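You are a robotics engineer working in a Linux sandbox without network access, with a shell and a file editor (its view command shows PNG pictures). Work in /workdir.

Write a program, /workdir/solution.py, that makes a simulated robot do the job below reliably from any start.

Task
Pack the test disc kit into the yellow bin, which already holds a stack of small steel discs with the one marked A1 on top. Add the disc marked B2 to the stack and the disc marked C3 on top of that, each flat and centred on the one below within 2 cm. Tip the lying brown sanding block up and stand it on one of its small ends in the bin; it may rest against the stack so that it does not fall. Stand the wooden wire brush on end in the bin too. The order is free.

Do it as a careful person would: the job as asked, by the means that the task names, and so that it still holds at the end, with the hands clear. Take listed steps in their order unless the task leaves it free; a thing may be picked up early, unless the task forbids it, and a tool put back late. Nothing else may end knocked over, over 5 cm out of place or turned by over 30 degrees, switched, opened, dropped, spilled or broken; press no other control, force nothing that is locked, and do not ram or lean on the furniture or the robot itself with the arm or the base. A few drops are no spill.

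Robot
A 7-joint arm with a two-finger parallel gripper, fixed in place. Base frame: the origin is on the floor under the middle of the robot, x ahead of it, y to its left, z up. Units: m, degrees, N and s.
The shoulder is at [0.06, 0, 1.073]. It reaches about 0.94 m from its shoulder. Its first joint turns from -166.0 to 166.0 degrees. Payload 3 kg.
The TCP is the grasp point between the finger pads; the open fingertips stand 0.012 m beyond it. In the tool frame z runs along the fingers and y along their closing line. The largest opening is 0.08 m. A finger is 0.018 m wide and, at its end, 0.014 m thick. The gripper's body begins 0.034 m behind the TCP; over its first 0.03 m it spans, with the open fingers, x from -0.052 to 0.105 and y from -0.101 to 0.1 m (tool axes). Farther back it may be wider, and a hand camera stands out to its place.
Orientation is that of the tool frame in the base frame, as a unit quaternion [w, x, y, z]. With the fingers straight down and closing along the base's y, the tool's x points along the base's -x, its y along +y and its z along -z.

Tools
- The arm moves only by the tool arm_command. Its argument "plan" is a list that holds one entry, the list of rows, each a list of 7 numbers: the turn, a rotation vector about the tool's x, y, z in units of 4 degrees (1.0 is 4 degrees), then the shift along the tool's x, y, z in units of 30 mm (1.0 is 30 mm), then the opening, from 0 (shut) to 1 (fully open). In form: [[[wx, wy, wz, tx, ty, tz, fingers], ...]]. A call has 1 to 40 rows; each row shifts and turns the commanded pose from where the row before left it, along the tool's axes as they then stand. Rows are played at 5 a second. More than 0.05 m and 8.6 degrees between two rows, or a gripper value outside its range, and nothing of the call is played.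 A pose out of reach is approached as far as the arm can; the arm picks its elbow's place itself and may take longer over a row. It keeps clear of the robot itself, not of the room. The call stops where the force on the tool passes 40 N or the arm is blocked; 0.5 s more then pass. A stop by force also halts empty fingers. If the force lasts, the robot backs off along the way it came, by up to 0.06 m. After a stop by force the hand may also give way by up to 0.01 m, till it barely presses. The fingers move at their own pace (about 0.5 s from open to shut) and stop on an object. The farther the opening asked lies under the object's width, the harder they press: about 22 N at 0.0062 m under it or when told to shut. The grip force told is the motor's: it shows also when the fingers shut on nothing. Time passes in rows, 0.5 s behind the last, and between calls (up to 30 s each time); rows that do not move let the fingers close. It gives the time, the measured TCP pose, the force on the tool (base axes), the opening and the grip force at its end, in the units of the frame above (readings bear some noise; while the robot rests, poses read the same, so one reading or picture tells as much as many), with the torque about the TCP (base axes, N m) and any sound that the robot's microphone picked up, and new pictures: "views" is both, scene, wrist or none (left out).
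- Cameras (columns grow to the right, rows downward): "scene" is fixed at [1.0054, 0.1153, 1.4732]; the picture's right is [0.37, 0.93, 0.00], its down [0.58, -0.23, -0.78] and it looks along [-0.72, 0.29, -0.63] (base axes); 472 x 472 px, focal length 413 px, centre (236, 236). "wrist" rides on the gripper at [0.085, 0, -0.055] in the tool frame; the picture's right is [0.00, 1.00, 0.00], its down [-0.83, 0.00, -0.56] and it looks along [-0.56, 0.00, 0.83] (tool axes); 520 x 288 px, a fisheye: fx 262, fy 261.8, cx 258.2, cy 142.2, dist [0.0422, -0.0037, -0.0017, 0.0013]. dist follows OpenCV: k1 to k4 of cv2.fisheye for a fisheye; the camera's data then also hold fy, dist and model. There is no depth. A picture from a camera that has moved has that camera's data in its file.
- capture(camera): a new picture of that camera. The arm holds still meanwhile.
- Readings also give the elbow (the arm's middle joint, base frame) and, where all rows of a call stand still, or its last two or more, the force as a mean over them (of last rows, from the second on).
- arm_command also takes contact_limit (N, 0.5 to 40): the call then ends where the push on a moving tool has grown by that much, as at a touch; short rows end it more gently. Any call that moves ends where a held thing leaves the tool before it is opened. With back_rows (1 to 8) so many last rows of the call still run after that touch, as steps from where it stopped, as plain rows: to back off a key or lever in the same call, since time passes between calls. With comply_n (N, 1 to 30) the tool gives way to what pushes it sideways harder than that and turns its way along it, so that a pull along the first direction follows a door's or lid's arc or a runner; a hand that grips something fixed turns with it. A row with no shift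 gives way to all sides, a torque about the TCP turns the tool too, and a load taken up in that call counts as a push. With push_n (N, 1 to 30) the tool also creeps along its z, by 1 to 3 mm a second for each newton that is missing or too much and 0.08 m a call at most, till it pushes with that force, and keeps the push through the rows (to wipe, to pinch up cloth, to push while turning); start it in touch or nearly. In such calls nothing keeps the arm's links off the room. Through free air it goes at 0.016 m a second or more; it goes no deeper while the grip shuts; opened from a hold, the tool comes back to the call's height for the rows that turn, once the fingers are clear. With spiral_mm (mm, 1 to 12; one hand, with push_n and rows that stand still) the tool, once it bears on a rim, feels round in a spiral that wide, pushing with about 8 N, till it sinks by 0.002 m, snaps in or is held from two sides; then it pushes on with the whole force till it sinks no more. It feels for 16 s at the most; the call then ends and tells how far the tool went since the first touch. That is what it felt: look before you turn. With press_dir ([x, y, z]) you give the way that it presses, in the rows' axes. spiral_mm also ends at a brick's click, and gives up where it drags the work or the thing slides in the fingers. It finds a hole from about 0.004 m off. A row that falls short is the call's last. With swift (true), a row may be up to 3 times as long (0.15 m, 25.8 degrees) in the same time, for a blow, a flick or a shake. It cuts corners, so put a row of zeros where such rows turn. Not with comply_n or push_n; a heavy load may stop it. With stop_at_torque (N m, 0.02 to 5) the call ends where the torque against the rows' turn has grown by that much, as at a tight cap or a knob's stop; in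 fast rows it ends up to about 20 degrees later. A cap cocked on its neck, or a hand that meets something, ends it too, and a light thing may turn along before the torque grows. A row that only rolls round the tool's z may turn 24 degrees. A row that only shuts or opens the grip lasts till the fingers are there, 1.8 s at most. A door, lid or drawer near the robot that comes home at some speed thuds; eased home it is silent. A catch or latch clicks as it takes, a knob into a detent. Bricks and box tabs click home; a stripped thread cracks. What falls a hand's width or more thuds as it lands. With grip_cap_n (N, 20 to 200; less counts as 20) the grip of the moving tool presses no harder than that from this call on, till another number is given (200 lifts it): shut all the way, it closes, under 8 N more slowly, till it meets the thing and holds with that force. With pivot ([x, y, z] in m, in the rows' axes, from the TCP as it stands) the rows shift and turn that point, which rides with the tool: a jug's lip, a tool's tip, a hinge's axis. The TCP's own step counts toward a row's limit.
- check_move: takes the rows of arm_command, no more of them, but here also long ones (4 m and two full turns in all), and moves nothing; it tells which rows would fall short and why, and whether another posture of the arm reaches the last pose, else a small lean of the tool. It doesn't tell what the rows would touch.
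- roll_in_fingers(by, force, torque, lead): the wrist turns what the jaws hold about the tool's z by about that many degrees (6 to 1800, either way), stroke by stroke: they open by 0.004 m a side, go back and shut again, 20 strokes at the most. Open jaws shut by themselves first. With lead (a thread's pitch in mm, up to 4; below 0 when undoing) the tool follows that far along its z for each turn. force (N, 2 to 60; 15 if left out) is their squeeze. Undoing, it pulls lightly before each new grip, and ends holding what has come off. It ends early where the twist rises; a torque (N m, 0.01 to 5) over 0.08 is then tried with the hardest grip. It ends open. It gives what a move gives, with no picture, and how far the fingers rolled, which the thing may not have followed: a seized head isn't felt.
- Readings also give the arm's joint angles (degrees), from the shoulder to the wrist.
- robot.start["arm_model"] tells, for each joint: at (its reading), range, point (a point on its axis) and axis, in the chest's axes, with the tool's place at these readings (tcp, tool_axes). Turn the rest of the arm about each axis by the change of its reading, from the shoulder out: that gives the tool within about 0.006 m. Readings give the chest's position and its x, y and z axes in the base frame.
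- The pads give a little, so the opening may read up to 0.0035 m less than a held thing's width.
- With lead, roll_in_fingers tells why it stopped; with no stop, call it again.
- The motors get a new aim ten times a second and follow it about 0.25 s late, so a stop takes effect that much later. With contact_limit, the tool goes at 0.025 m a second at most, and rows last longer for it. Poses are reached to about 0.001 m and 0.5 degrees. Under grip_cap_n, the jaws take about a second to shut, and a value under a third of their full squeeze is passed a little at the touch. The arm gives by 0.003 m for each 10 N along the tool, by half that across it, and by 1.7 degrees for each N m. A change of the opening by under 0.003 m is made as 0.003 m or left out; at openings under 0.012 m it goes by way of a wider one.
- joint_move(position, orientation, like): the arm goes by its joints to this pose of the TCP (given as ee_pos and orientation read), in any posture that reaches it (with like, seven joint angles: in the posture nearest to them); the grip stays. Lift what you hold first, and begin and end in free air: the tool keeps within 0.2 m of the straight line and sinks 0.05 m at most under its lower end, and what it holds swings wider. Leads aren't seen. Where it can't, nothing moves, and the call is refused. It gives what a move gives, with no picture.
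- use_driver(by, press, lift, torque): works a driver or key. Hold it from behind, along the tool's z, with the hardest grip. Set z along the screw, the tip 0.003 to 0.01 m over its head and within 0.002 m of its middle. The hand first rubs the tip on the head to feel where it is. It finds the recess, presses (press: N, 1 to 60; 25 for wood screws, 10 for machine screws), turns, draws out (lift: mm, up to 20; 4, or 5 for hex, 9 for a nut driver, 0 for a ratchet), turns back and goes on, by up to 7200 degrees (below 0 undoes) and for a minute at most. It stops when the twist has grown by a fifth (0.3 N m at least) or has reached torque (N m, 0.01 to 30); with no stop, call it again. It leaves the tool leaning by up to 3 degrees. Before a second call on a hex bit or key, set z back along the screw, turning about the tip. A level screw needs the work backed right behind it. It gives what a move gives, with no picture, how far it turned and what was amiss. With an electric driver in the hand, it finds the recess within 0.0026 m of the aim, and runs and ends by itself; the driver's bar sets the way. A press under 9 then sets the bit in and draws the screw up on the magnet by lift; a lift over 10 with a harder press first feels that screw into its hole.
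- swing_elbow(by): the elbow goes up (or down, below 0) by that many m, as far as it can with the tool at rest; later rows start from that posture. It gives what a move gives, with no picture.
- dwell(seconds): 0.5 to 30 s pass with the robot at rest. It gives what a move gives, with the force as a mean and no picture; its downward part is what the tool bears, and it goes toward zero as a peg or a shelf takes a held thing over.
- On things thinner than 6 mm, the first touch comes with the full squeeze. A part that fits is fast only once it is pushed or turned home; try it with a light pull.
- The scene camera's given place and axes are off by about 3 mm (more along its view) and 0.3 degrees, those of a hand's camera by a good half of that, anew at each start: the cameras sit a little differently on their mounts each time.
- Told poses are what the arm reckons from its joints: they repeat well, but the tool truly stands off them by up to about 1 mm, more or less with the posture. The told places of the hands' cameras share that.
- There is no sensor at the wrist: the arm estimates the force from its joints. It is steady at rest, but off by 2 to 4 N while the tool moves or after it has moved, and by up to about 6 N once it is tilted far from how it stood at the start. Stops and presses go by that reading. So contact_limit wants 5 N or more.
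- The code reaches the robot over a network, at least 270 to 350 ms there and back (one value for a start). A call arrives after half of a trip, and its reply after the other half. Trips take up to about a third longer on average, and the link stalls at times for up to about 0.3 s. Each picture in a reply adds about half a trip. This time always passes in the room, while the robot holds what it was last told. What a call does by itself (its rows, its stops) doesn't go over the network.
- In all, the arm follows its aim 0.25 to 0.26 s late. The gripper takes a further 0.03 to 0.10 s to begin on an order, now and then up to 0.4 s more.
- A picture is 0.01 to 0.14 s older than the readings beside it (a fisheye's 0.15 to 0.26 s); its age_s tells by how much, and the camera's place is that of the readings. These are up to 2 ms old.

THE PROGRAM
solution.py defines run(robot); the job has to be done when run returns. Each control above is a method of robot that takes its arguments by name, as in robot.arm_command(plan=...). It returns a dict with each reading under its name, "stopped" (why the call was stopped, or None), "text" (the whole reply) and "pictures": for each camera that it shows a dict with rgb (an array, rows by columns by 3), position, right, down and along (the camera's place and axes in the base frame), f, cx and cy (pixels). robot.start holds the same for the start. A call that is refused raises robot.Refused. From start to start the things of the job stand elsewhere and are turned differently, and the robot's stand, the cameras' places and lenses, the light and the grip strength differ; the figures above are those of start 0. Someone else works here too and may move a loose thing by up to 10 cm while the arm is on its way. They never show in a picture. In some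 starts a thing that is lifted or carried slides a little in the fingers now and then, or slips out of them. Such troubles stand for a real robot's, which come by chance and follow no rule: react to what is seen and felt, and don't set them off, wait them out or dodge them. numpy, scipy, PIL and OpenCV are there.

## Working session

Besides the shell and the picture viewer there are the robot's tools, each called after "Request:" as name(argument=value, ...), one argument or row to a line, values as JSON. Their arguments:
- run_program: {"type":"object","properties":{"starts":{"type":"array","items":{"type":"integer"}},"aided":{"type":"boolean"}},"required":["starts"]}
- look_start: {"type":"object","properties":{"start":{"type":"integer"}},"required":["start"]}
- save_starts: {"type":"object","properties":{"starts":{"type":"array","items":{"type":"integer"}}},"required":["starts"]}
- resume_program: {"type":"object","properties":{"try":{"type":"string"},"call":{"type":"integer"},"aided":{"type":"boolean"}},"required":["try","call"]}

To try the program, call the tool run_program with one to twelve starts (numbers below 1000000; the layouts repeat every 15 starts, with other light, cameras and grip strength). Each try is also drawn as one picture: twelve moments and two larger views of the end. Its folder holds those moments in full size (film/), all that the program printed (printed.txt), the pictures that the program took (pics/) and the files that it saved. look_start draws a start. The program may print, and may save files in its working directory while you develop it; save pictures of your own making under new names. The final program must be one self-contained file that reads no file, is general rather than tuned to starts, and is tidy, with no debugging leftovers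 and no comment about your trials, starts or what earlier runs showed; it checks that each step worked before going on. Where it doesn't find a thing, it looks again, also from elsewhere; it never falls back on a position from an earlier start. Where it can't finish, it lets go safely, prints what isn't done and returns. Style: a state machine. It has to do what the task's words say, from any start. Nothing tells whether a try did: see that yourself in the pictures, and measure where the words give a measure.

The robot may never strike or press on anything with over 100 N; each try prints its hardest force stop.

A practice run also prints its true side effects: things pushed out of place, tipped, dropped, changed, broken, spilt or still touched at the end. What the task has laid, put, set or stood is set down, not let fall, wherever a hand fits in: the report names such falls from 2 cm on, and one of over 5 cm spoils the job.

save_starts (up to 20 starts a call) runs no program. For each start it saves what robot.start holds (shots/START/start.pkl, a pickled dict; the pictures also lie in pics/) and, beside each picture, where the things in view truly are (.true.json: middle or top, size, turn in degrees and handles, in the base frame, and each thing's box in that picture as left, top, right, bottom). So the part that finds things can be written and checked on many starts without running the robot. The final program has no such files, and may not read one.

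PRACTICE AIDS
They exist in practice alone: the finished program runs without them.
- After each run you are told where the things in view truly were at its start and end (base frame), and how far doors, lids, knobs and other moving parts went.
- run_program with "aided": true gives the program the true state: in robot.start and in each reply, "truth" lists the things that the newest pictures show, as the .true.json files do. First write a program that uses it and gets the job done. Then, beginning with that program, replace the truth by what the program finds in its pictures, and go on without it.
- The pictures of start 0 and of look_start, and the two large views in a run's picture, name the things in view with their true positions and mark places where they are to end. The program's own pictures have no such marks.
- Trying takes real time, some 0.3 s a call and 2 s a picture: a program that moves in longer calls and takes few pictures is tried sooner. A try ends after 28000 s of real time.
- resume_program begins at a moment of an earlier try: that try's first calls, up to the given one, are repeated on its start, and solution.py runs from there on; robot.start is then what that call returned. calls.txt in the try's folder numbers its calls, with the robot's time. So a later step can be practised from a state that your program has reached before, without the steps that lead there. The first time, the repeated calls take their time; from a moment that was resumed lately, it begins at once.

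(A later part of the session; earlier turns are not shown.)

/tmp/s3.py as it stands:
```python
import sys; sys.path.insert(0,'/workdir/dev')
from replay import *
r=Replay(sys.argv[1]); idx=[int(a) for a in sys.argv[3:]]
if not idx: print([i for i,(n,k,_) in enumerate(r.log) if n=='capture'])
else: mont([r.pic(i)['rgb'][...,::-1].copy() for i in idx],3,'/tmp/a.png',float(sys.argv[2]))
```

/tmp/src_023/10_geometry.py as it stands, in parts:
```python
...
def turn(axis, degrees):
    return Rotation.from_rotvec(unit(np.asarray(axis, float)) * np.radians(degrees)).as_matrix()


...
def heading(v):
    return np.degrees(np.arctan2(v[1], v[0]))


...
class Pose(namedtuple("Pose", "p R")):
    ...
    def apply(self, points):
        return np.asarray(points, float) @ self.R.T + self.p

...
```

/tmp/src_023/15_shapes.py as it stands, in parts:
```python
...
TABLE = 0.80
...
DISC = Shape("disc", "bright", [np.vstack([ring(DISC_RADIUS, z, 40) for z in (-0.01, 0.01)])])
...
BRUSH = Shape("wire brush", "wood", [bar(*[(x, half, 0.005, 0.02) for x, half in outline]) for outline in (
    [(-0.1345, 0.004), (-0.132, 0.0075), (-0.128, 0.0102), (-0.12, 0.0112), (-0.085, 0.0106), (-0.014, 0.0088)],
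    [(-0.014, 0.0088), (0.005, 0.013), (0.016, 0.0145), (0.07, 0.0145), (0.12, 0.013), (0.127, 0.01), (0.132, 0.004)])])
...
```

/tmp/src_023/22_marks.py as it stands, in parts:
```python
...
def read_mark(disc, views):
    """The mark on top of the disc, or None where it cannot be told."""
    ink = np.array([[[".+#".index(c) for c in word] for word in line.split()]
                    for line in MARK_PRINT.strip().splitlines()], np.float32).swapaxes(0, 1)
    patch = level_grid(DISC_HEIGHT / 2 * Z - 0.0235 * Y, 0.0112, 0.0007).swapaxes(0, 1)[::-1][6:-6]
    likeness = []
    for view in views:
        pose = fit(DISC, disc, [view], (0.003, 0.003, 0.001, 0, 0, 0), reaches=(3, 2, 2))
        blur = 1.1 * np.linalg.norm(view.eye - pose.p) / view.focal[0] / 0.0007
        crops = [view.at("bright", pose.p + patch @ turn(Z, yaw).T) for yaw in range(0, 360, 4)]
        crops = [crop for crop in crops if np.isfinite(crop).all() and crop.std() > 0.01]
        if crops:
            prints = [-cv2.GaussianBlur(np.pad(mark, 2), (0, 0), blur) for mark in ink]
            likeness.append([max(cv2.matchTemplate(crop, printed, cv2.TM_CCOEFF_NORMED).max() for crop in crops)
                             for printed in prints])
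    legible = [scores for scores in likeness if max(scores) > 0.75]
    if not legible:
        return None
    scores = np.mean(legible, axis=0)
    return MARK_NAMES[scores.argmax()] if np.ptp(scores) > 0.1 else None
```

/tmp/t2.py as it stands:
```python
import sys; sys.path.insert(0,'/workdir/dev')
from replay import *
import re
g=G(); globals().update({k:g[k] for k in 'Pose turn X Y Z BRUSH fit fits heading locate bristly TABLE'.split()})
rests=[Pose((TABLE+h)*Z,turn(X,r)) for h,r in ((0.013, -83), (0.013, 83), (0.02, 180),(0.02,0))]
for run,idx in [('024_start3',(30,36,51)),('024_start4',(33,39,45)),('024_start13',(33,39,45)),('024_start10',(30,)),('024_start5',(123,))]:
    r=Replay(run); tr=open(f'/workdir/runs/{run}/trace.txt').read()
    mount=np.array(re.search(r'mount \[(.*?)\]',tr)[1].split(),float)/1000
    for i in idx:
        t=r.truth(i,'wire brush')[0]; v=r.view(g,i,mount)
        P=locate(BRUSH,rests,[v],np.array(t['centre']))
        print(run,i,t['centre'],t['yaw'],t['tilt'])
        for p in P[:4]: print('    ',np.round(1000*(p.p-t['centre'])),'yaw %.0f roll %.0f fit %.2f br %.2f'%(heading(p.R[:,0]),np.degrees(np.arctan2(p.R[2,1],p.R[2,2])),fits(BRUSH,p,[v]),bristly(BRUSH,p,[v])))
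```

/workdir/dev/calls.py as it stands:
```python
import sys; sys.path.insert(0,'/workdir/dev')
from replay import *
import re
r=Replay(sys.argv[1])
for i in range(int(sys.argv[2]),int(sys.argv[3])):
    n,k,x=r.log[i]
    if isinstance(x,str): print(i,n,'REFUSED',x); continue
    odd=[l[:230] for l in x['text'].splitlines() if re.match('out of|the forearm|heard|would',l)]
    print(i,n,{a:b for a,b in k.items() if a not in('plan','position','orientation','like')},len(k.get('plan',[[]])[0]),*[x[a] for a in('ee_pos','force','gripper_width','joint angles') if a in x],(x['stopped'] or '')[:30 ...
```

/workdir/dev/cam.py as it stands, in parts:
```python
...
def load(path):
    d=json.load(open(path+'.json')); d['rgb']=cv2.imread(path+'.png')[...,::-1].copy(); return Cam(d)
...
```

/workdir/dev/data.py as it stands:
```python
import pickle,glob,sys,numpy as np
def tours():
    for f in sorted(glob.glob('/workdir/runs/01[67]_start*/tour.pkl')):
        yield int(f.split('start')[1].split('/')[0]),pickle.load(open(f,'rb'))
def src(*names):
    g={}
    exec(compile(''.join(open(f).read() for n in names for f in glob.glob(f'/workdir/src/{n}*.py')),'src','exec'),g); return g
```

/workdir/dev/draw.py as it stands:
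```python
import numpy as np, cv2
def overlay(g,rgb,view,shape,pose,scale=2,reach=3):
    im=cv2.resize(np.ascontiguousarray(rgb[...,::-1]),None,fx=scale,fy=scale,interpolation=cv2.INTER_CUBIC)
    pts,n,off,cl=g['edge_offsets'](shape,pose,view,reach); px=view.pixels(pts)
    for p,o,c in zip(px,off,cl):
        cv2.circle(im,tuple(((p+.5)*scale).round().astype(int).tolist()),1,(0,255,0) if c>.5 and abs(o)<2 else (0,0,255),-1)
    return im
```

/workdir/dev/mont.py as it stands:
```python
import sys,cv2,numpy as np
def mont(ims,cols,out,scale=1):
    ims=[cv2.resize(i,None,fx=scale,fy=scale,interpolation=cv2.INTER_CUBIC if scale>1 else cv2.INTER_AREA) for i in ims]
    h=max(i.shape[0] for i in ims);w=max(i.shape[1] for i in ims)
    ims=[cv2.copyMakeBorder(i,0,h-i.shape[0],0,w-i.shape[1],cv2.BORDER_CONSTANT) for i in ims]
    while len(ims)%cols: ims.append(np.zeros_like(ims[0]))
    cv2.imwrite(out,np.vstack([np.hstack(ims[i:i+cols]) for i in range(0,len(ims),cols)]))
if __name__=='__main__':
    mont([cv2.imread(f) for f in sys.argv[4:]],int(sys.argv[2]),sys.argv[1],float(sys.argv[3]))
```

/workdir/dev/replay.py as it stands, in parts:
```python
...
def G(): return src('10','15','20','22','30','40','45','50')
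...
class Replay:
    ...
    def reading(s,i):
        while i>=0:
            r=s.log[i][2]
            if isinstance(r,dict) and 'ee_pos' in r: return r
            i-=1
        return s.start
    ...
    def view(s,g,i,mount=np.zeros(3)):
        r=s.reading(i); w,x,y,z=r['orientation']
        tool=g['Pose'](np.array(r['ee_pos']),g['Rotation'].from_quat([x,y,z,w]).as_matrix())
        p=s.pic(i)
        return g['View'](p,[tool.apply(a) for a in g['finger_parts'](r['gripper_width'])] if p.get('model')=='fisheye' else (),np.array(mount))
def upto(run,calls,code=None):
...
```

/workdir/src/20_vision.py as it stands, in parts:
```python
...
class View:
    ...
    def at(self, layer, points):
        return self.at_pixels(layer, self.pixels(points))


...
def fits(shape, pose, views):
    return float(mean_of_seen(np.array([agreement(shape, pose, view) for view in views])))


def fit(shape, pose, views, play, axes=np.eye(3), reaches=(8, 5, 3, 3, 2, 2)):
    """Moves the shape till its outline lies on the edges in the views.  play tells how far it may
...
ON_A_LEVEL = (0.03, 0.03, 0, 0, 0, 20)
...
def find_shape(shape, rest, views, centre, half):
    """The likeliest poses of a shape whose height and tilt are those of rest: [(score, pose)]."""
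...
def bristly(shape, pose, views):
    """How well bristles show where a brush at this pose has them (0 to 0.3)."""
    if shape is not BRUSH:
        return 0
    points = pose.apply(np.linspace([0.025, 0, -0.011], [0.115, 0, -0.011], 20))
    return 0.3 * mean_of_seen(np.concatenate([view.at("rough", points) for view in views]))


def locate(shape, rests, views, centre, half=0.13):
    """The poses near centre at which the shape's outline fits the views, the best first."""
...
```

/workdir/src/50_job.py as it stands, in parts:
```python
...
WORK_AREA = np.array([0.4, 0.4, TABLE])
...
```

```bash
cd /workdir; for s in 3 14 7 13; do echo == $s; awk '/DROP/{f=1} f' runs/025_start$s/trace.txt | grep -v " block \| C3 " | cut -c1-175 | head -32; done
```

```text
== 3
DROP at [0.491 0.416 1.195]
    141 SOUND
143 t=275 brush LIFT -> CHOOSE miss [85.3, -111.3, 279.6] tilt 83 slid [0. 0. 0.] [0. 0. 0.] w 0.0502 
146 t=279 brush FIND -> PLAN miss [-2.2, -3.1, -1.0] tilt 83 w 0.0799 wir0.56 wir0.98 wir1.00 wir0.50 wir0.46
150 t=284 brush PLAN -> DRAG miss [-1.6, -2.7, -1.0] tilt 83 w 0.0799 cost 1.51 crowd 0.24 lean 0 held [-0.  0.] 
    157 arm_command STOP stopped in row 7: the force on the tool changed by as much a [0.4992, 0.4819, 0.8427] [0.8, 0.4, 2.0] 0.0545
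161 t=309 brush DRAG -> CHOOSE  wir0.86 wir0.65
164 t=314 brush FIND -> PLAN miss [-1.9, -1.8, -1.0] tilt 83 w 0.0797 wir0.57 wir1.00 wir1.00 wir0.44 wir0.48
168 t=319 brush PLAN -> GRASP miss [-1.5, -1.8, -1.0] tilt 83 w 0.0797 cost 0.59 crowd 0.07 lean 0 held [-0.09  0.  ] 
175 t=342 brush GRASP -> LIFT miss [-3.6, 0.4, -2.0] tilt 88 w 0.0139 wir1.00 wir0.99
179 t=353 brush LIFT -> CARRY miss [23.4, -33.6, -31.9] tilt 90 slid [ 94.9  -3.3 -37.8] [ 1.8 54.3 -2.8] w 0.0137 wir0.67 wir0.70
182 t=360 brush CARRY -> CARRY miss [-59.2, -78.0, -0.4] tilt 100 slid [55.1 -5.1 -9.3] [ 3.2 31.3 -3.1] w 0.0137 wir0.66
185 t=363 brush CARRY -> CARRY miss [-46.5, -51.4, -43.9] tilt 102 slid [ 73.6  -4.6 -15.1] [ 3.2 34.8 -2.6] w 0.0137 wir0.72
188 t=366 brush CARRY -> SET_DOWN miss [-41.2, -67.9, -37.6] tilt 102 slid [ 68.3  -5.1 -11.4] [ 3.5 31.4 -1.9] w 0.0137 wir0.67 AIM nan nan [0. 0.]
193 t=382 brush SET_DOWN -> CARRY  wir0.68
196 t=385 brush CARRY -> SET_DOWN miss [-38.8, -68.3, -52.4] tilt 103 slid [ 77.3  -7.  -16.7] [ 4.8 34.2 -2.7] w 0.0135 wir0.69 AIM nan 0.81 [0. 0.]
201 t=402 brush SET_DOWN -> CARRY  wir0.70
204 t=405 brush CARRY -> CARRY miss [-56.9, -60.3, -43.7] tilt 103 slid [ 78.6  -7.4 -15.2] [ 4.8 33.2 -1.4] w 0.0135 wir0.67
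207 t=408 brush CARRY -> CARRY miss [-28.1, -89.0, -47.0] tilt 104 slid [ 65.7  -7.7 -10.8] [ 5.  33.5 -1.4] w 0.0135 wir0.64
207 t=408 brush CARRY -> PUT_BACK miss [-28.1, -89.0, -47.0] tilt 104 slid [ 65.7  -7.7 -10.8] [ 5.  33.5 -1.4] w 0.0135 
    213 arm_command STOP stopped in row 9: the force on the tool changed by as much a [0.4437, 0.6029, 0.814] [-0.2, 0.8, 1.2] 0.0135
    215 arm_command STOP stopped in row 3: the force on the tool changed by as much a [0.4437, 0.6041, 0.8141] [2.1, 1.0, 1.8] 0.0135
    217 arm_command STOP stopped in row 3: the force on the tool changed by as much a [0.4421, 0.6052, 0.8141] [-0.3, 0.8, 1.8] 0.0135
    219 arm_command STOP stopped in row 3: the force on the tool changed by as much a [0.4416, 0.6071, 0.814] [0.1, 0.1, 0.3] 0.0135
    221 arm_command STOP stopped in row 2: the force on the tool changed by as much a [0.442, 0.6074, 0.8141] [0.5, 1.2, -0.2] 0.0135
225 t=450 brush PUT_BACK -> CHECK  wir0.67 wir0.64 wir0.63 wir0.58 foot [ 183.9 -219.7 -178.4] back 34.6
229 t=455 brush CHECK -> CHOOSE  bin0.95 dis1.00 dis0.25 san1.00 san1.00
229 t=455 brush FINISH -> END  
real 1169
== 14
DROP at [0.53  0.441 1.195]
    141 SOUND
143 t=268 brush LIFT -> CHOOSE miss [26.4, 11.2, 270.6] tilt 83 slid [0. 0. 0.] [0. 0. 0.] w 0.0498 
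146 t=272 brush FIND -> PLAN miss [-3.0, -1.5, -1.0] tilt 83 w 0.0794 wir0.66 wir0.99 wir1.00 wir0.61 wir0.58
150 t=276 brush PLAN -> DRAG miss [-2.4, -1.8, -1.0] tilt 83 w 0.0794 cost 0.69 crowd 0.02 lean 0 held [-0.  0.] 
    157 arm_command STOP stopped in row 7: the force on the tool changed by as much a [0.5506, 0.3811, 0.843] [-1.7, 0.3, -0.3] 0.0559
161 t=305 brush DRAG -> CHOOSE  wir0.88 wir0.73
164 t=309 brush FIND -> PLAN miss [-2.4, -1.0, -1.0] tilt 83 w 0.0794 wir0.47 wir0.98 wir0.98 wir0.46 wir0.54
168 t=315 brush PLAN -> GRASP miss [-2.1, -1.0, -1.0] tilt 83 w 0.0794 cost 0.65 crowd 0.15 lean 0 held [-0.09  0.  ] 
175 t=337 brush GRASP -> LIFT miss [-3.1, -0.1, -2.0] tilt 88 w 0.0137 wir1.00 wir0.81
179 t=347 brush LIFT -> CARRY miss [-0.2, -6.7, -6.1] tilt 89 slid [110.2   0.8 -65. ] [-0.2 79.9 -0.5] w 0.0137 wir0.77 wir0.91
179 t=347 brush CARRY -> PUT_BACK miss [-0.2, -6.7, -6.1] tilt 89 slid [110.2   0.8 -65. ] [-0.2 79.9 -0.5] w 0.0137 
    181 joint_move REFUSED it found no way there; nothing moved
    185 arm_command STOP stopped in row 12: the force on the tool changed by as much  [0.4907, 0.5896, 0.8143] [-3.7, 1.2, 0.9] 0.0137
191 t=375 brush PUT_BACK -> CHECK  wir0.89 wir0.93 foot [-324.3   69.6    8.2] back -60.2
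195 t=379 brush CHECK -> CHOOSE  bin0.94 dis1.00 san0.98 san0.98
198 t=385 brush FIND -> PLAN miss [-2.3, -1.7, -1.0] tilt 83 w 0.0794 wir0.54 wir0.99 wir0.98 wir0.47 wir0.54
202 t=390 brush PLAN -> DRAG miss [-1.7, -1.9, -1.0] tilt 83 w 0.0794 cost 0.71 crowd 0.18 lean 0 held [-0.  0.] 
    209 arm_command STOP stopped in row 7: the force on the tool changed by as much a [0.5886, 0.4447, 0.8426] [-2.2, 0.4, 0.0] 0.0555
213 t=417 brush DRAG -> CHOOSE  wir0.87 wir0.72
216 t=422 brush FIND -> PLAN miss [-2.0, -1.9, -1.0] tilt 83 w 0.0794 wir0.49 wir0.99 wir0.99 wir0.42 wir0.54
220 t=428 brush PLAN -> GRASP miss [-1.6, -2.1, -1.0] tilt 83 w 0.0794 cost 0.67 crowd 0.13 lean 0 held [-0.09  0.  ] 
227 t=448 brush GRASP -> LIFT miss [-3.0, 0.1, -2.0] tilt 88 w 0.0137 wir1.00 wir0.82
231 t=458 brush LIFT -> CARRY miss [3.7, -12.3, -11.6] tilt 89 slid [100.7   0.8 -48. ] [ 0.2 67.4  0.1] w 0.0137 wir0.83 wir0.90
235 t=468 brush CARRY -> SET_DOWN miss [17.1, 4.0, 6.3] tilt 97 slid [ 92.3   1.  -39.6] [ 0.5 62.2 -0. ] w 0.0137 wir1.00 AIM nan nan [0. 0.]
    237 arm_command STOP stopped in row 5: the force on the tool changed by as much a [0.3393, 0.3161, 1.1663] [-3.3, -1.2, 0.2] 0.0137
239 t=473 brush SET_DOWN -> CARRY  wir0.91
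242 t=476 brush CARRY -> SET_DOWN miss [17.9, 1.3, 4.3] tilt 98 slid [ 92.5   0.4 -39.6] [ 0.6 62.2  0.3] w 0.0137 wir1.00 AIM nan nan [0. 0.]
    244 arm_command STOP stopped in row 6: the force on the tool changed by as much a [0.337, 0.3169, 1.1664] [-2.5, 0.7, 0.2] 0.0137
246 t=481 brush SET_DOWN -> CARRY  wir1.00
249 t=484 brush CARRY -> SET_DOWN miss [10.1, 3.7, 4.1] tilt 98 slid [ 96.2   0.6 -45.5] [ 1.  67.6  0.2] w 0.0137 wir0.92 AIM nan nan [0. 0.]
254 t=501 brush SET_DOWN -> CARRY  wir1.00
== 7
DROP at [0.41  0.526 0.965]
    60 SOUND
    85 arm_command STOP stopped in row 7: the force on the tool changed by as much a [0.1124, 0.4672, 0.9224] [0.3, -0.4, -4.3] 0.0677
    106 arm_command STOP stopped in row 6: the force on the tool changed by as much a [0.2452, 0.3903, 0.8422] [0.5, -0.6, 1.0] 0.0547
    132 arm_command STOP stopped in row 6: the force on the tool changed by as much a [0.3392, 0.3963, 0.886] [0.8, -0.9, 1.8] 0.0616
    157 arm_command STOP stopped in row 7: the force on the tool changed by as much a [0.1772, 0.5483, 0.9016] [0.1, -0.2, 2.0] 0.0295
168 t=302 brush FIND -> PLAN miss [-0.5, 1.4, 0.0] tilt 0 w 0.0796 wir1.00 wir0.63
172 t=310 brush PLAN -> GRASP miss [-0.1, 1.1, 0.0] tilt 0 w 0.0796 cost 0.70 crowd 0.10 lean 15 held [-0.09 -1.  ] 
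179 t=329 brush GRASP -> LIFT miss [-1.9, 1.3, 0.0] tilt 0 w 0.0234 wir1.00 wir1.00
183 t=338 brush LIFT -> CARRY miss [-3.0, 2.1, -1.2] tilt 47 slid [ 2.4 -0.6  2.5] [ 0.4  3.4 -1.1] w 0.0227 wir1.00 wir1.00
DROP at [0.395 0.475 1.195]
    186 SOUND
188 t=346 brush CARRY -> CHOOSE miss [63.3, -123.0, 280.4] tilt 178 slid [ 2.4 -0.6  2.5] [ 0.4  3.4 -1.1] w 0.0497 
191 t=350 brush FIND -> PLAN miss [7.4, 7.6, -5.0] tilt 178 w 0.0796 wir0.97 wir0.82 wir0.76 wir0.64 wir0.76
195 t=355 brush PLAN -> DRAG miss [6.6, 6.8, -5.0] tilt 178 w 0.0796 cost 0.81 crowd 0.05 lean 0 held [-0.  0.] 
199 t=371 brush DRAG -> CHOOSE  wir0.72
204 t=378 brush FIND -> PLAN miss [6.0, -5.3, 2.0] tilt 178 w 0.0796 wir0.87 wir0.61 wir0.68 wir0.44 wir0.54
208 t=383 brush PLAN -> DRAG miss [6.6, -5.6, 2.0] tilt 178 w 0.0796 cost 0.74 crowd 0.01 lean 0 held [-0.  0.] 
212 t=398 brush DRAG -> CHOOSE  wir0.49
217 t=404 brush FIND -> PLAN miss [-7.4, 6.3, 2.0] tilt 178 w 0.0796 wir0.90 wir0.74 wir0.70 wir0.46 wir0.52
221 t=410 brush PLAN -> DRAG miss [-4.9, 4.3, 2.0] tilt 178 w 0.0796 cost 0.83 crowd 0.06 lean 0 held [-0.  0.] 
225 t=426 brush DRAG -> CHOOSE  wir0.54
230 t=432 brush FIND -> PLAN miss [9.7, 9.7, -5.0] tilt 178 w 0.0796 wir0.89 wir0.74 wir0.73 wir0.48 wir0.60
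234 t=437 brush PLAN -> DRAG miss [6.5, 6.2, -5.0] tilt 178 w 0.0796 cost 0.83 crowd 0.04 lean 0 held [-0.  0.] 
238 t=452 brush DRAG -> CHOOSE  wir0.73
243 t=459 brush FIND -> PLAN miss [5.7, -4.8, 2.0] tilt 178 w 0.0796 wir0.88 wir0.74 wir0.63 wir0.46 wir0.56
247 t=464 brush PLAN -> GRASP miss [6.5, -5.2, 2.0] tilt 178 w 0.0796 cost 7.82 crowd 7.01 lean 21 held [-0.09 -1.  ] 
251 t=477 brush GRASP -> CHOOSE miss [6.5, -5.2, 2.0] tilt 178 w 0.0497 wir0.72
256 t=484 brush FIND -> PLAN miss [6.5, -6.7, 2.0] tilt 178 w 0.0796 wir0.88 wir0.72 wir0.71 wir0.48 wir0.59
260 t=489 brush PLAN -> DRAG miss [7.4, -7.0, 2.0] tilt 178 w 0.0796 cost 0.76 crowd 0.01 lean 0 held [-0.  0.] 
264 t=506 brush DRAG -> CHOOSE  wir0.48
269 t=513 brush FIND -> PLAN miss [-7.4, -8.8, -5.0] tilt 178 w 0.0796 wir0.90 wir0.74 wir0.76 wir0.47 wir0.58
== 13
DROP at [0.445 0.439 1.195]
    144 SOUND
146 t=297 brush CARRY -> CHOOSE miss [28.5, -13.7, 230.5] tilt 155 slid [16.5  0.4  2.5] [-0.3  8.7 -0.1] w 0.0498 
149 t=302 brush FIND -> PLAN miss [-23.0, -8.6, -35.0] tilt 155 w 0.0799 wir0.74 wir0.55 wir0.59 wir0.61 wir0.84
153 t=307 brush PLAN -> CHOOSE miss [-23.0, -8.6, -35.0] tilt 155 w 0.0799 cost 1.21 crowd 0.02 lean 15 held [-0.21  1.  ] 
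155 t=309 brush FIND -> PLAN miss [-17.3, -7.5, -35.0] tilt 155 w 0.0799 wir0.70 wir0.61 wir0.58 wir0.60 wir0.81
159 t=315 brush PLAN -> CHOOSE miss [-17.3, -7.5, -35.0] tilt 155 w 0.0799 cost 1.21 crowd 0.02 lean 15 held [-0.21  1.  ] 
161 t=317 brush FIND -> PLAN miss [-17.9, -7.6, -35.0] tilt 155 w 0.0799 wir0.70 wir0.61 wir0.58 wir0.64 wir0.80
165 t=323 brush PLAN -> CHOOSE miss [-17.9, -7.6, -35.0] tilt 155 w 0.0799 cost 1.21 crowd 0.02 lean 15 held [-0.21  1.  ] 
167 t=325 brush FIND -> PLAN miss [-18.1, -8.2, -35.0] tilt 155 w 0.0799 wir0.72 wir0.61 wir0.58 wir0.66 wir0.82
171 t=330 brush PLAN -> CHOOSE miss [-18.1, -8.2, -35.0] tilt 155 w 0.0799 cost 1.21 crowd 0.02 lean 15 held [-0.21  1.  ] 
173 t=333 brush FIND -> PLAN miss [-18.0, -8.0, -35.0] tilt 155 w 0.0799 wir0.72 wir0.61 wir0.58 wir0.62 wir0.81
177 t=339 brush PLAN -> CHOOSE miss [-18.0, -8.0, -35.0] tilt 155 w 0.0799 cost 1.21 crowd 0.02 lean 15 held [-0.21  1.  ] 
179 t=341 brush FIND -> PLAN miss [-18.1, -7.7, -35.0] tilt 155 w 0.0799 wir0.70 wir0.60 wir0.57 wir0.64 wir0.81
183 t=347 brush PLAN -> CHOOSE miss [-18.1, -7.7, -35.0] tilt 155 w 0.0799 cost 1.21 crowd 0.02 lean 15 held [-0.21  1.  ] 
185 t=349 brush FIND -> PLAN miss [-18.0, -7.7, -35.0] tilt 155 w 0.0799 wir0.70 wir0.62 wir0.59 wir0.59 wir0.80
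189 t=355 brush PLAN -> CHOOSE miss [-18.0, -7.7, -35.0] tilt 155 w 0.0799 cost 1.21 crowd 0.02 lean 15 held [-0.21  1.  ] 
189 t=355 brush FINISH -> END  
real 926
```

```bash
cd /workdir; for s in 11 ; do echo == $s; cat runs/025_start$s/trace.txt | cut -c1-175 | head -42; done; echo; awk '/SHOVED/{f=1} f' runs/025_start1/trace.txt | cut -c1-170 | head -16;  head -8 runs/025_start0/trace.txt | cut -c1-170
```

```text
== 11
3 t=2 None FIND_BIN -> SURVEY  bin0.86 bin0.97
11 t=19 None SURVEY -> CHOOSE mount [-0.8  0.2 -4. ] bin [1.1, 0.1, 0.0] tilt 0 A1 [0.9, 1.1, 0.0] tilt 0 dis1.00 dis1.00 dis1.00 dis0.86 bin0.95
15 t=26 B2 FIND -> PLAN miss [0.7, 1.0, 0.0] tilt 0 w 0.08 dis0.40 dis0.50 dis1.00 dis0.01 dis0.23
19 t=31 B2 PLAN -> GRASP miss [0.2, 0.7, 0.0] tilt 0 w 0.08 cost 0.93 crowd 0.04 lean 0 held [-1.  1.] 
26 t=50 B2 GRASP -> LIFT miss [1.0, 0.8, 0.0] tilt 0 w 0.0678 dis0.96 dis0.81
28 t=53 B2 LIFT -> CARRY miss [1.2, 0.8, -0.1] tilt 0 slid [-1.4 -0.3 -1.1] [ 0.2 -0.1 -0. ] w 0.0678 dis0.98
DROP at [0.428 0.423 0.964]
    31 SOUND
33 t=62 B2 CARRY -> CHOOSE miss [1.8, 1.6, 145.3] tilt 0 slid [-1.4 -0.3 -1.1] [ 0.2 -0.1 -0. ] w 0.08 
37 t=65 B2 FIND -> PLAN miss [0.9, 1.6, 0.0] tilt 0 w 0.08 dis1.00 dis0.25
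41 t=71 B2 PLAN -> GRASP miss [0.1, 1.3, 0.0] tilt 0 w 0.08 cost 0.91 crowd 0.03 lean 0 held [-1.  1.] 
48 t=91 B2 GRASP -> LIFT miss [1.3, 1.0, 0.0] tilt 0 w 0.0678 dis0.97 dis0.82
50 t=94 B2 LIFT -> CARRY miss [1.2, 0.2, 0.7] tilt 1 slid [-0.3 -0.2 -0.6] [ 0.1 -0.1 -0. ] w 0.0678 dis0.99
53 t=97 B2 CARRY -> SET_DOWN miss [0.9, -0.7, 0.9] tilt 0 slid [ 2.3 -0.4 -0.6] [ 0.1 -1.3 -0. ] w 0.0678 dis1.00 AIM 1.00 1.00 [ 0.6 -0.4]
    56 arm_command STOP stopped in row 8: the force on the tool changed by as much a [0.2053, 0.469, 0.9033] [-1.3, 0.2, -6.1] 0.0678
60 t=110 B2 SET_DOWN -> CHECK  
64 t=114 B2 CHECK -> CHOOSE B2 [1.0, 74.0, 94.0] [0.4, 1.0, 0.0] tilt 0 bin0.95 dis1.00
66 t=117 C3 FIND -> PLAN miss [-0.3, -0.5, 0.0] tilt 0 w 0.0798 dis1.00 dis0.54 dis0.14 dis0.44
70 t=122 C3 PLAN -> GRASP miss [0.3, -0.3, 0.0] tilt 0 w 0.0798 cost 0.95 crowd 0.14 lean 0 held [-1.  1.] 
77 t=144 C3 GRASP -> LIFT miss [-0.2, 0.2, 0.0] tilt 0 w 0.0678 dis1.00 dis0.91
79 t=146 C3 LIFT -> CARRY miss [1.0, -0.1, 0.3] tilt 0 slid [ 2.  -0.5 -0.5] [ 0.1 -1.4  0. ] w 0.0678 dis0.98
82 t=150 C3 CARRY -> SET_DOWN miss [1.1, -0.8, 0.7] tilt 2 slid [ 2.3 -0.9 -0.9] [ 0.1 -1.   0. ] w 0.0678 dis1.00 AIM 1.00 1.00 [ 1.1 -1.4]
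    85 arm_command STOP stopped in row 8: the force on the tool changed by as much a [0.2047, 0.4697, 0.9229] [-0.8, 1.3, -3.6] 0.0678
89 t=162 C3 SET_DOWN -> CHECK  
93 t=167 C3 CHECK -> CHOOSE C3 [1.0, 74.0, 114.0] [0.1, 0.4, 0.0] tilt 0 bin0.93 dis1.00
95 t=169 block FIND -> PLAN miss [0.1, 0.8, 0.0] tilt 0 w 0.0798 san0.53 san0.47 san1.00
99 t=174 block PLAN -> GRASP miss [-0.0, 0.8, 0.0] tilt 0 w 0.0798 cost 1.63 crowd 0.09 lean 35 held [-0.82  1.  ] 
106 t=194 block GRASP -> LIFT miss [0.4, -0.2, 0.0] tilt 0 w 0.0616 san1.00 san0.99
108 t=196 block LIFT -> CARRY miss [-0.9, 1.3, 1.1] tilt 1 slid [-0.7 -1.  -1.8] [0.2 0.5 0.6] w 0.0616 san1.00
DROP at [0.533 0.278 1.028]
    111 SOUND
113 t=206 block CARRY -> CHOOSE miss [1.1, 0.2, 203.8] tilt 0 slid [-0.7 -1.  -1.8] [0.2 0.5 0.6] w 0.0797 
115 t=207 block FIND -> PLAN miss [0.4, 1.0, 0.0] tilt 0 w 0.0797 san0.36 san0.46 san1.00
119 t=212 block PLAN -> GRASP miss [0.5, 1.1, 0.0] tilt 0 w 0.0797 cost 1.61 crowd 0.03 lean 35 held [-0.82  1.  ] 
126 t=231 block GRASP -> LIFT miss [1.3, 0.5, 0.0] tilt 0 w 0.0616 san1.00 san1.00
128 t=234 block LIFT -> CARRY miss [-0.3, 1.0, 0.1] tilt 0 slid [-0.2 -0.9 -1.5] [0.6 0.1 0.3] w 0.0616 san1.00
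131 t=240 block CARRY -> SET_DOWN miss [1.0, 0.2, 2.0] tilt 90 slid [-0.2 -0.8 -1.3] [0.2 0.2 0.1] w 0.0616 san1.00
    134 arm_command STOP stopped in row 7: the force on the tool changed by as much a [0.4674, 0.3211, 0.8858] [-2.2, 2.4, 2.8] 0.0616
138 t=256 block SET_DOWN -> CHOOSE  
140 t=259 block FIND -> PLAN miss [-0.3, 0.8, 0.0] tilt 90 w 0.0796 san1.00 san0.64 san0.36
144 t=264 block PLAN -> GRASP miss [-0.2, 0.9, 0.0] tilt 90 w 0.0796 cost 0.72 crowd 0.00 lean 0 held [-0.  0.] 
151 t=279 block GRASP -> LIFT miss [0.2, 0.3, 0.0] tilt 90 w 0.0296 san1.00 san0.93

SHOVED
    58 arm_command STOP stopped in row 26: the force on the tool changed by as much  [0.421, 0.5953, 0.8903] [1.1, -0.5, 1.7] 0.0799
58 t=113 C3 GRASP -> CHOOSE miss [-0.1, -0.1, 0.0] tilt 0 w 0.0799 
62 t=118 C3 FIND -> PLAN miss [0.1, -0.4, 0.0] tilt 0 w 0.0799 dis1.00 dis0.44 dis0.11 dis0.17
66 t=122 C3 PLAN -> GRASP miss [-0.2, -0.2, 0.0] tilt 0 w 0.0799 cost 2.98 crowd 1.41 lean 18 held [-0.95  1.  ] 
70 t=134 C3 GRASP -> CHOOSE miss [-0.2, -0.2, 0.0] tilt 0 w 0.0799 dis0.70
74 t=139 C3 FIND -> PLAN miss [-0.3, -0.5, 0.0] tilt 0 w 0.0799 dis1.00 dis0.44 dis0.13 dis0.31
78 t=144 C3 PLAN -> GRASP miss [-0.2, -0.2, 0.0] tilt 0 w 0.0799 cost 3.87 crowd 3.12 lean 0 held [-1.  1.] 
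    81 arm_command STOP stopped in row 17: the force on the tool changed by as much  [0.4208, 0.5949, 0.9371] [0.2, -1.7, 0.6] 0.0799
81 t=154 C3 GRASP -> CHOOSE miss [-0.2, -0.2, 0.0] tilt 0 w 0.0799 
85 t=158 C3 FIND -> PLAN miss [-0.4, -0.8, 0.0] tilt 0 w 0.0799 dis1.00 dis0.44 dis0.11 dis0.59
89 t=162 C3 PLAN -> GRASP miss [-0.3, -0.4, 0.0] tilt 0 w 0.0799 cost 4.10 crowd 2.35 lean 0 held [-1.  1.] 
    92 arm_command STOP stopped in row 26: the force on the tool changed by as much  [0.4209, 0.5949, 0.8907] [0.0, -0.3, -0.6] 0.0799
92 t=174 C3 GRASP -> CHOOSE miss [-0.3, -0.4, 0.0] tilt 0 w 0.0799 
96 t=179 C3 FIND -> PLAN miss [-0.1, -0.9, 0.0] tilt 0 w 0.0799 dis1.00 dis0.11 dis0.44 dis0.31
100 t=183 C3 PLAN -> GRASP miss [-0.1, -0.7, 0.0] tilt 0 w 0.0799 cost 4.11 crowd 2.87 lean 18 held [-0.95  1.  ] 
9 t=12 None FIND_BIN -> SURVEY  bin0.81 bin0.95
17 t=30 None SURVEY -> CHOOSE mount [ 0.2  0.  -0.6] bin [-0.1, 0.7, 0.0] tilt 0 A1 [-0.8, -1.6, 0.0] tilt 0 dis0.70 dis0.68 dis1.00 dis0.89 bin0.97
64 t=105 B2 FIND -> CHECK  dis0.24 dis0.57 dis0.17 dis0.34 dis0.35
68 t=111 B2 CHECK -> CHOOSE  bin0.89
75 t=121 B2 FIND -> PLAN miss [0.1, 0.4, 0.0] tilt 0 w 0.08 dis0.20 dis1.00 dis0.42 dis0.34 dis0.11
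79 t=126 B2 PLAN -> GRASP miss [-0.4, 0.1, 0.0] tilt 0 w 0.08 cost 2.95 crowd 0.02 lean 18 held [-0.95  1.  ] 
86 t=148 B2 GRASP -> LIFT miss [-0.4, -1.2, 0.0] tilt 0 w 0.0673 dis1.00 dis0.99
88 t=150 B2 LIFT -> CARRY miss [-1.1, -0.6, -0.1] tilt 0 slid [-1.3  0.2 -0.1] [0.2 0.4 0. ] w 0.0673 dis0.93
```

```bash
cd /workdir; sed -i "s/^for run,idx in .*/for run,idx in [('025_start7',(190,203,216,229))]:/" /tmp/t2.py; sed -i 's/P\[:4\]/P[:6]/' /tmp/t2.py; cat >> /tmp/t2.py <<'EOF'
        for yaw in (0,180):
            p=fit(BRUSH,Pose(np.array([*t['centre'][:2],0.82]),turn(Z,t['yaw']+yaw)@turn(X,180)),[v],g['ON_A_LEVEL']); print('  T ',np.round(1000*(p.p-t['centre'])),'yaw %.0f fit %.2f br %.2f'%(heading(p.R[:,0]),fits(BRUSH,p,[v]),bristly(BRUSH,p,[v])))
        print('  tmpl',[(round(float(s),2),np.round(1000*(p.p-t['centre'])).tolist(),round(heading(p.R[:,0]))) for s,p in g['find_shape'](BRUSH,rests[2],[v],np.array(t['centre']),0.13)])
EOF
python /tmp/t2.py; python dev/calls.py 025_start0 17 76 | grep -v "capture\|check_move" | cut -c1-90 | head -40; python /tmp/s3.py 025_start7 1 190 203 198
```

```text
025_start7 190 [0.368, 0.554, 0.818] -45.0 178
     [ 7.  8. -5.] yaw -46 roll 83 fit 0.86 br 0.26
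     [-2. -2.  2.] yaw -45 roll 0 fit 0.97 br 0.13
     [0. 0. 2.] yaw -45 roll 180 fit 0.81 br 0.17
     [ 5.  9. -5.] yaw 133 roll -83 fit 0.82 br 0.08
     [-14.  -8.  -5.] yaw 132 roll 83 fit 0.76 br 0.07
     [-12. -10.  -5.] yaw -48 roll -83 fit 0.77 br 0.06
  T  [0. 0. 2.] yaw -45 fit 0.81 br 0.17
  T  [-0.  3.  2.] yaw 134 fit 0.64 br 0.01
  tmpl [(0.73, [0.0, 0.0, 2.0], -45)]
025_start7 203 [0.368, 0.554, 0.818] -45.0 178
     [ 6. -5.  2.] yaw -45 roll 0 fit 0.87 br 0.12
     [-10. -11.  -5.] yaw -47 roll -83 fit 0.73 br 0.00
  T  [-1.  1.  2.] yaw -45 fit 0.71 br 0.12
  T  [-7.  2.  2.] yaw 134 fit 0.46 br 0.02
  tmpl [(0.74, [0.0, 0.0, 2.0], -45)]
025_start7 216 [0.368, 0.554, 0.818] -45.0 178
     [-7.  6.  2.] yaw -45 roll 0 fit 0.90 br 0.06
     [ 9. 11. -5.] yaw 137 roll -83 fit 0.73 br 0.18
     [10. 10. -5.] yaw -43 roll 83 fit 0.73 br 0.16
     [-11. -11.  -5.] yaw -47 roll -83 fit 0.73 br 0.01
  T  [-2.  0.  2.] yaw -45 fit 0.70 br 0.10
  T  [-7.  1.  2.] yaw 134 fit 0.46 br 0.01
  tmpl [(0.78, [-3.0, 0.0, 2.0], -45)]
025_start7 229 [0.368, 0.554, 0.818] -45.0 178
     [10. 10. -5.] yaw -44 roll 83 fit 0.84 br 0.23
     [ 5. -5.  2.] yaw -45 roll 0 fit 0.89 br 0.13
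     [ 7. 11. -5.] yaw 136 roll -83 fit 0.73 br 0.15
     [-8. -9. -5.] yaw -44 roll -83 fit 0.73 br 0.09
     [-10.  -7.  -5.] yaw 135 roll 83 fit 0.73 br 0.03
  T  [-1.  1.  2.] yaw -45 fit 0.71 br 0.13
  T  [-5.  1.  2.] yaw 134 fit 0.48 br 0.01
  tmpl [(0.74, [0.0, 0.0, 2.0], -45)]
18 joint_move {} 0 [0.4256, 0.4421, 1.1623] [-0.1, -0.1, -1.5] 0.08 [52.1, 23.8, -0.2, 69.
20 joint_move {} 0 [0.3032, 0.5928, 1.0217] [-3.5, 0.6, -2.3] 0.08 [75.2, 31.2, -1.8, 80.5
22 joint_move {} 0 [0.3734, 0.7077, 1.0188] [-1.5, -0.4, -3.0] 0.08 [66.4, 35.7, 5.8, 81.0
24 arm_command {'contact_limit': 8} 12 [0.3736, 0.7077, 0.9635] [-3.2, 2.1, -2.2] 0.08 [66
27 arm_command {} 2 [0.3741, 0.7074, 1.0187] [-1.7, 1.7, -2.0] 0.08 [65.9, 35.7, 6.4, 81.1
28 joint_move {} 0 [0.6267, 0.426, 1.1613] [-2.9, -0.6, -0.9] 0.08 [43.3, 22.4, 0.2, 79.2,
30 joint_move {} 0 [0.7054, 0.5194, 1.0517] [-4.1, 1.7, -2.2] 0.08 [40.4, 38.0, 1.3, 79.6,
32 arm_command {'contact_limit': 8} 12 [0.7058, 0.5197, 0.9968] [-1.6, 1.5, 0.5] 0.08 [41.
35 arm_command {} 2 [0.7055, 0.5199, 1.0505] [-2.3, 1.3, -1.7] 0.08 [40.5, 38.1, 1.3, 79.4
36 joint_move {} 0 [0.2537, -0.02, 1.0218] [2.7, -1.1, -0.7] 0.08 [-13.9, -45.2, 9.8, 163.
38 joint_move {} 0 [0.4794, 0.626, 1.1611] [-1.0, 0.6, -2.7] 0.08 [59.6, 27.9, 2.7, 72.5, 
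40 joint_move {} 0 [0.2365, 0.0143, 1.0222] [1.2, -1.1, -0.5] 0.08 [-6.7, -49.8, 9.5, 165.
42 joint_move {} 0 [0.216, 0.6339, 1.1612] [-1.8, 0.9, -2.1] 0.08 [80.7, 14.2, 3.4, 89.9, 
44 joint_move {} 0 [0.1201, 0.4089, 1.0219] [-4.0, 1.9, -1.7] 0.08 [86.0, -11.4, 5.3, 138.
46 arm_command {'contact_limit': 8} 14 [0.1202, 0.4095, 0.9554] [-1.7, 0.4, -1.2] 0.08 [84
49 arm_command {} 2 [0.1199, 0.4095, 1.0102] [-4.3, -0.4, -1.7] 0.08 [84.4, -10.4, 6.7, 13
50 joint_move {} 0 [0.3044, 0.7747, 1.0349] [-1.7, 1.7, -2.9] 0.08 [73.4, 37.8, 3.8, 79.7,
52 arm_command {'contact_limit': 8} 12 [0.3046, 0.775, 0.9797] [-1.6, 1.6, -0.2] 0.08 [74.
55 arm_command {} 2 [0.3048, 0.7749, 1.0347] [-0.4, -0.4, 0.3] 0.08 [73.1, 37.8, 4.2, 79.6
56 joint_move {} 0 [0.0868, 0.4248, 1.1619] [-0.9, 1.5, -2.3] 0.08 [88.8, -14.7, 7.3, 120.
58 joint_move {} 0 [0.2649, 0.2147, 1.1619] [-0.9, -1.8, -3.2] 0.08 [55.1, -32.4, 1.8, 135
60 joint_move {} 0 [0.5354, 0.2154, 1.1612] [-0.9, -1.9, -1.1] 0.08 [36.7, 1.8, -3.3, 103.
62 joint_move {} 0 [0.3698, 0.1245, 1.0213] [2.2, -0.8, -1.9] 0.08 [26.4, -16.2, -2.7, 141
64 joint_move {} 0 [0.2189, 0.6445, 1.0807] [3.6, -2.2, -0.1] 0.08 [63.5, 32.7, 0.8, 74.8,
66 joint_move {} 0 [0.0931, 0.6474, 1.1114] [0.5, -0.4, 0.0] 0.08 [84.4, 17.4, -0.3, 89.5,
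69 joint_move {} 0 [0.4428, 0.3754, 1.1613] [3.2, 0.7, -0.4] 0.08 [43.7, 1.6, -8.6, 103.9,
71 joint_move {} 0 [0.3704, 0.5252, 1.0223] [2.1, -1.9, -0.4] 0.08 [51.8, 15.7, 0.3, 106.3
73 joint_move {} 0 [0.4461, 0.6675, 1.0193] [1.9, 0.2, 0.5] 0.08 [61.9, 33.5, -7.5, 85.5, 
75 joint_move {} 0 [0.5048, 0.6306, 1.0606] [3.4, -0.9, 0.9] 0.08 [49.3, 36.1, -4.0, 76.0,
```

View /tmp/a.png

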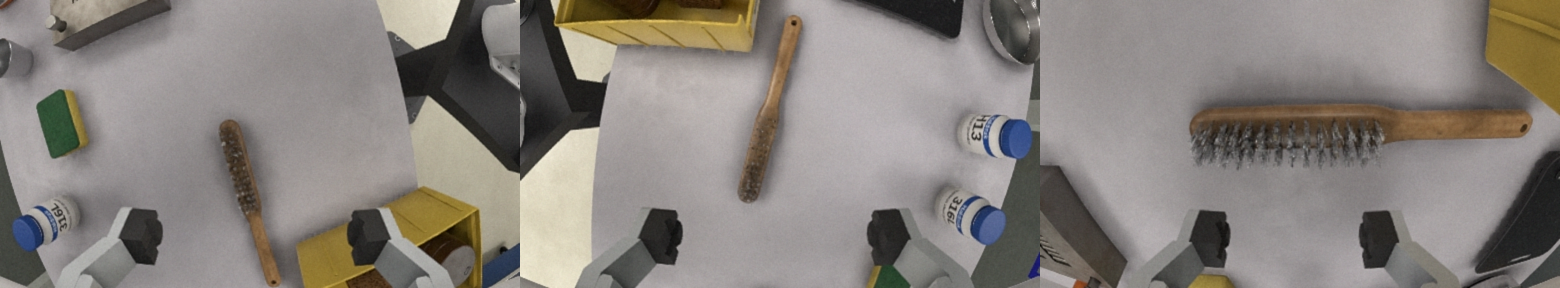

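```bash
cd /workdir; python /tmp/s3.py 025_start0 0.8 23 25 31 33 45 47 51 53 72; python - <<'EOF'
import sys; sys.path.insert(0,'/workdir/dev')
from replay import *
g=G(); globals().update({k:g[k] for k in 'Pose Z DISC fits locate TABLE read_mark find_shape WORK_AREA'.split()})
r=Replay('025_start0'); rests=[Pose((TABLE+.01)*Z,np.eye(3))]
print([i for i,(n,k,_) in enumerate(r.log[:80]) if n=='capture'])
for i in (23,31,45,51,72,74):
    if r.log[i][0]!='capture': print(i,r.log[i][0]); continue
    v=r.view(g,i); c=v.eye+v.axes[2]*(v.eye[2]-.81)/-v.axes[2][2]
    print(i,np.round(c,2),[(np.round(p.p,3).tolist(),round(fits(DISC,p,[v]),2),read_mark(p,[v])) for p in locate(DISC,rests,[v],c)])
for i in (19,29,39,43,57,59,61):
    if r.log[i][0]!='capture': print(i,r.log[i][0]); continue
    v=r.view(g,i); print(i,[(round(float(s),2),np.round(p.p[:2],2).tolist()) for s,p in find_shape(DISC,rests[0],[v],WORK_AREA,0.6)])
EOF
```

```text
[0, 2, 4, 6, 8, 10, 12, 14, 16, 17, 19, 21, 23, 25, 29, 31, 33, 37, 39, 41, 43, 45, 47, 51, 53, 57, 59, 61, 63, 65, 67, 68, 70, 72, 74, 76, 78]
23 [0.41 0.74 0.81] [([0.439, 0.745, 0.81], 0.95, None)]
31 [0.88 0.64 0.81] [([0.918, 0.608, 0.81], 0.74, None)]
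45 [0.13 0.4  0.81] [([0.117, 0.281, 0.81], 0.76, None)]
51 [0.36 0.9  0.81] [([0.44, 1.0, 0.81], 0.73, None)]
72 [0.36 0.53 0.81] [([0.327, 0.554, 0.81], 1.0, 'C3')]
74 [0.46 0.71 0.81] [([0.44, 0.745, 0.81], 1.0, 'B2')]
19 [(0.88, [0.33, 0.55]), (0.57, [0.44, 0.74]), (0.38, [0.08, 0.86]), (0.37, [0.06, 0.63])]
29 [(0.55, [0.9, 0.6]), (0.38, [0.2, -0.02]), (0.3, [0.74, 0.92]), (0.3, [0.21, 0.14])]
39 [(0.9, [0.44, 0.74]), (0.62, [0.33, 0.55]), (0.38, [0.19, 0.02]), (0.33, [0.4, 0.89])]
43 [(0.86, [0.32, 0.56]), (0.6, [0.43, 0.74]), (0.5, [0.16, 0.39]), (0.37, [0.4, 0.89])]
57 [(0.78, [0.32, 0.55]), (0.53, [0.43, 0.74]), (0.36, [0.1, 0.06]), (0.36, [0.4, 0.88])]
59 [(0.28, [0.15, 0.1]), (0.28, [-0.16, 0.11]), (0.27, [0.85, 0.4]), (0.27, [-0.09, 0.02])]
61 [(0.5, [0.33, 0.1]), (0.35, [0.29, 0.01]), (0.29, [0.79, 0.29]), (0.27, [0.19, 0.1])]
```

View /tmp/a.png

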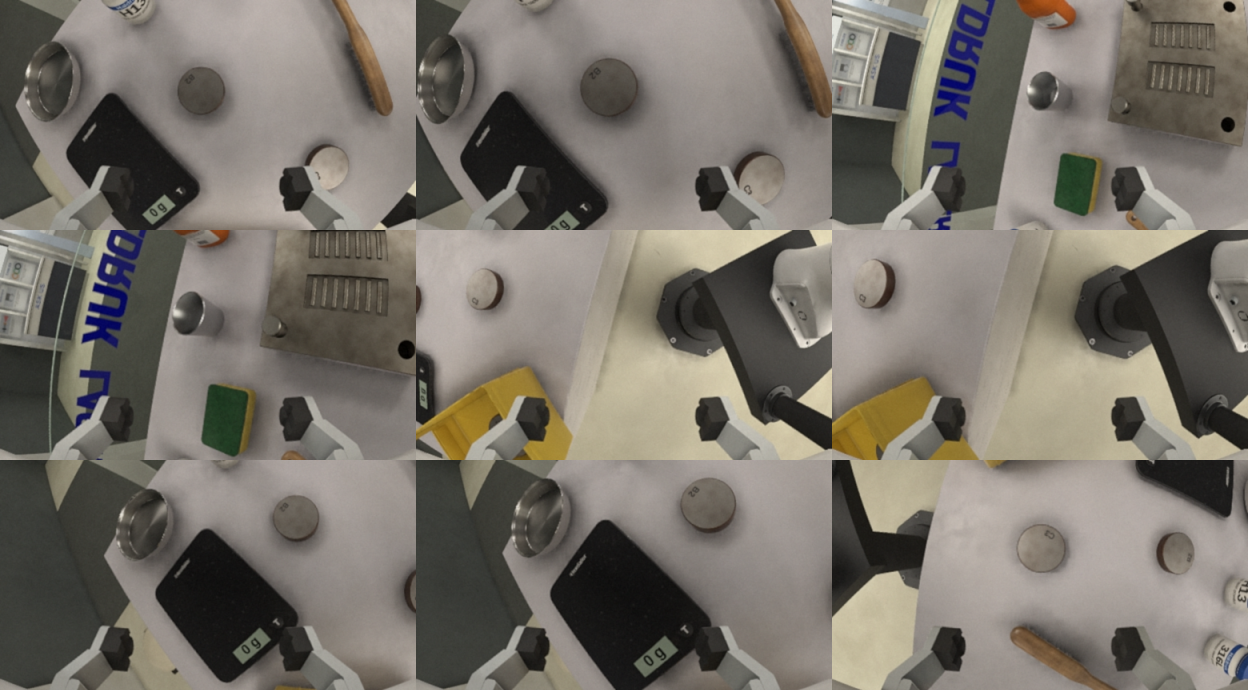

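```bash
cd /workdir; cat > dev/marks_data.py <<'EOF'
"""collects (view, disc pose, true mark) from recorded runs -> dev/marks.pkl"""
import sys; sys.path.insert(0,'/workdir/dev')
from replay import *
import re
g=G(); globals().update({k:g[k] for k in 'Pose Z DISC fits fit TABLE read_mark ON_A_LEVEL'.split()})
out=[]
for f in sorted(glob.glob('/workdir/runs/02[0-9]_*/trace.txt')):
    run=f.split('/')[-2]; tr=open(f).read(); m=re.search(r'mount \[(.*?)\]',tr)
    if not m: continue
    r=Replay(run); mount=np.array(m[1].split(),float)/1000
    T=[o for o in r.start.get('truth') or [] if o['name']=='steel test disc' and o['centre'][2]<0.812]
    if len(T)<2: continue
    known={'B2':np.array(T[0]['centre']),'C3':np.array(T[1]['centre'])}
    for i,(n,k,x) in enumerate(r.log):
        if n!='capture' or k['camera']!='wrist' or not x.get('truth'): continue
        for o in x['truth']:
            if o['name']!='steel test disc' or o['centre'][2]>0.812: continue
            for name,p in known.items():
                if np.linalg.norm(p-o['centre'])<0.004:
                    pic=r.pic(i); d=p-pic['position']; dist=np.linalg.norm(d)
                    if dist<0.33 and -d[2]/dist>0.85 and d@pic['along']/dist>0.9:
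                        out.append((run,i,name,p,pic,r.reading(i),mount))
pickle.dump(out,open('/workdir/dev/marks.pkl','wb')); print(len(out))
EOF
python dev/marks_data.py; cat > dev/marks_eval.py <<'EOF'
import sys; sys.path.insert(0,'/workdir/dev')
from replay import *
from scipy.spatial.transform import Rotation
import re
code=open('/workdir/src/22_marks.py').read()
g=G(); code=code[:code.index('    legible =')]+'    return likeness\n'
for a in sys.argv[1:]:
    x,y=a.split('=>'); assert x in code,x; code=code.replace(x,y)
exec(code,g); Pose=g['Pose']
R=[]
for run,i,name,p,pic,rd,mount in pickle.load(open('/workdir/dev/marks.pkl','rb')):
    w,a,b,c=rd['orientation']; tool=Pose(np.array(rd['ee_pos']),Rotation.from_quat([a,b,c,w]).as_matrix())
    v=g['View'](pic,[tool.apply(a) for a in g['finger_parts'](rd['gripper_width'])],mount)
    P=g['fit'](g['DISC'],Pose(p,np.eye(3)),[v],g['ON_A_LEVEL']); L=g['read_mark'](P,[v]); dist=np.linalg.norm(p-v.eye)
    if not L or np.isnan(v.at('bright',P.p+g['ring'](0.03,0.01,16))).any(): continue
    s=L[0] if name=='B2' else L[0][::-1]; R.append((dist,*s,run,i,name))
A=np.array([r[:3] for r in R],float)
for lo,hi in ((0,.2),(.2,.26),(.26,.33)):
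    a=A[(A[:,0]>lo)&(A[:,0]<=hi)]; print(lo,hi,len(a),'right',np.percentile(a[:,1],[0,2,10,50]).round(2),'margin',np.percentile(a[:,1]-a[:,2],[0,2,10,50]).round(2),'unread',np.sum((a[:,1]<=.75)|(a[:,1]-a[:,2]<=.1)))
for r in sorted(R,key=lambda r:min(r[1]-.75,r[1]-r[2]-.1))[:12]: print('%.2f %.2f %.2f'%r[:3],*r[3:])
EOF
OMP_NUM_THREADS=1 python dev/marks_eval.py
```

```text
112
0 0.2 9 right [0.33 0.33 0.34 0.89] margin [-0.06 -0.05 -0.01  0.18] unread 3
0.2 0.26 2 right [0.86 0.86 0.86 0.88] margin [0.1  0.1  0.1  0.12] unread 1
0.26 0.33 100 right [0.76 0.8  0.86 0.9 ] margin [0.03 0.11 0.16 0.23] unread 2
0.15 0.33 0.39 025_start1 69 C3
0.15 0.34 0.33 025_start1 207 C3
0.15 0.49 0.44 025_start1 103 C3
0.31 0.83 0.80 021_start105 62 B2
0.31 0.85 0.76 025_start0 23 B2
0.25 0.86 0.76 025_start0 25 B2
0.30 0.86 0.75 020_start14 12 B2
0.30 0.76 0.48 025_start1 84 C3
0.30 0.89 0.78 024_start0 93 C3
0.30 0.86 0.73 020_start4 12 B2
0.30 0.88 0.76 025_start11 14 B2
0.30 0.88 0.74 021_start112 12 B2
```

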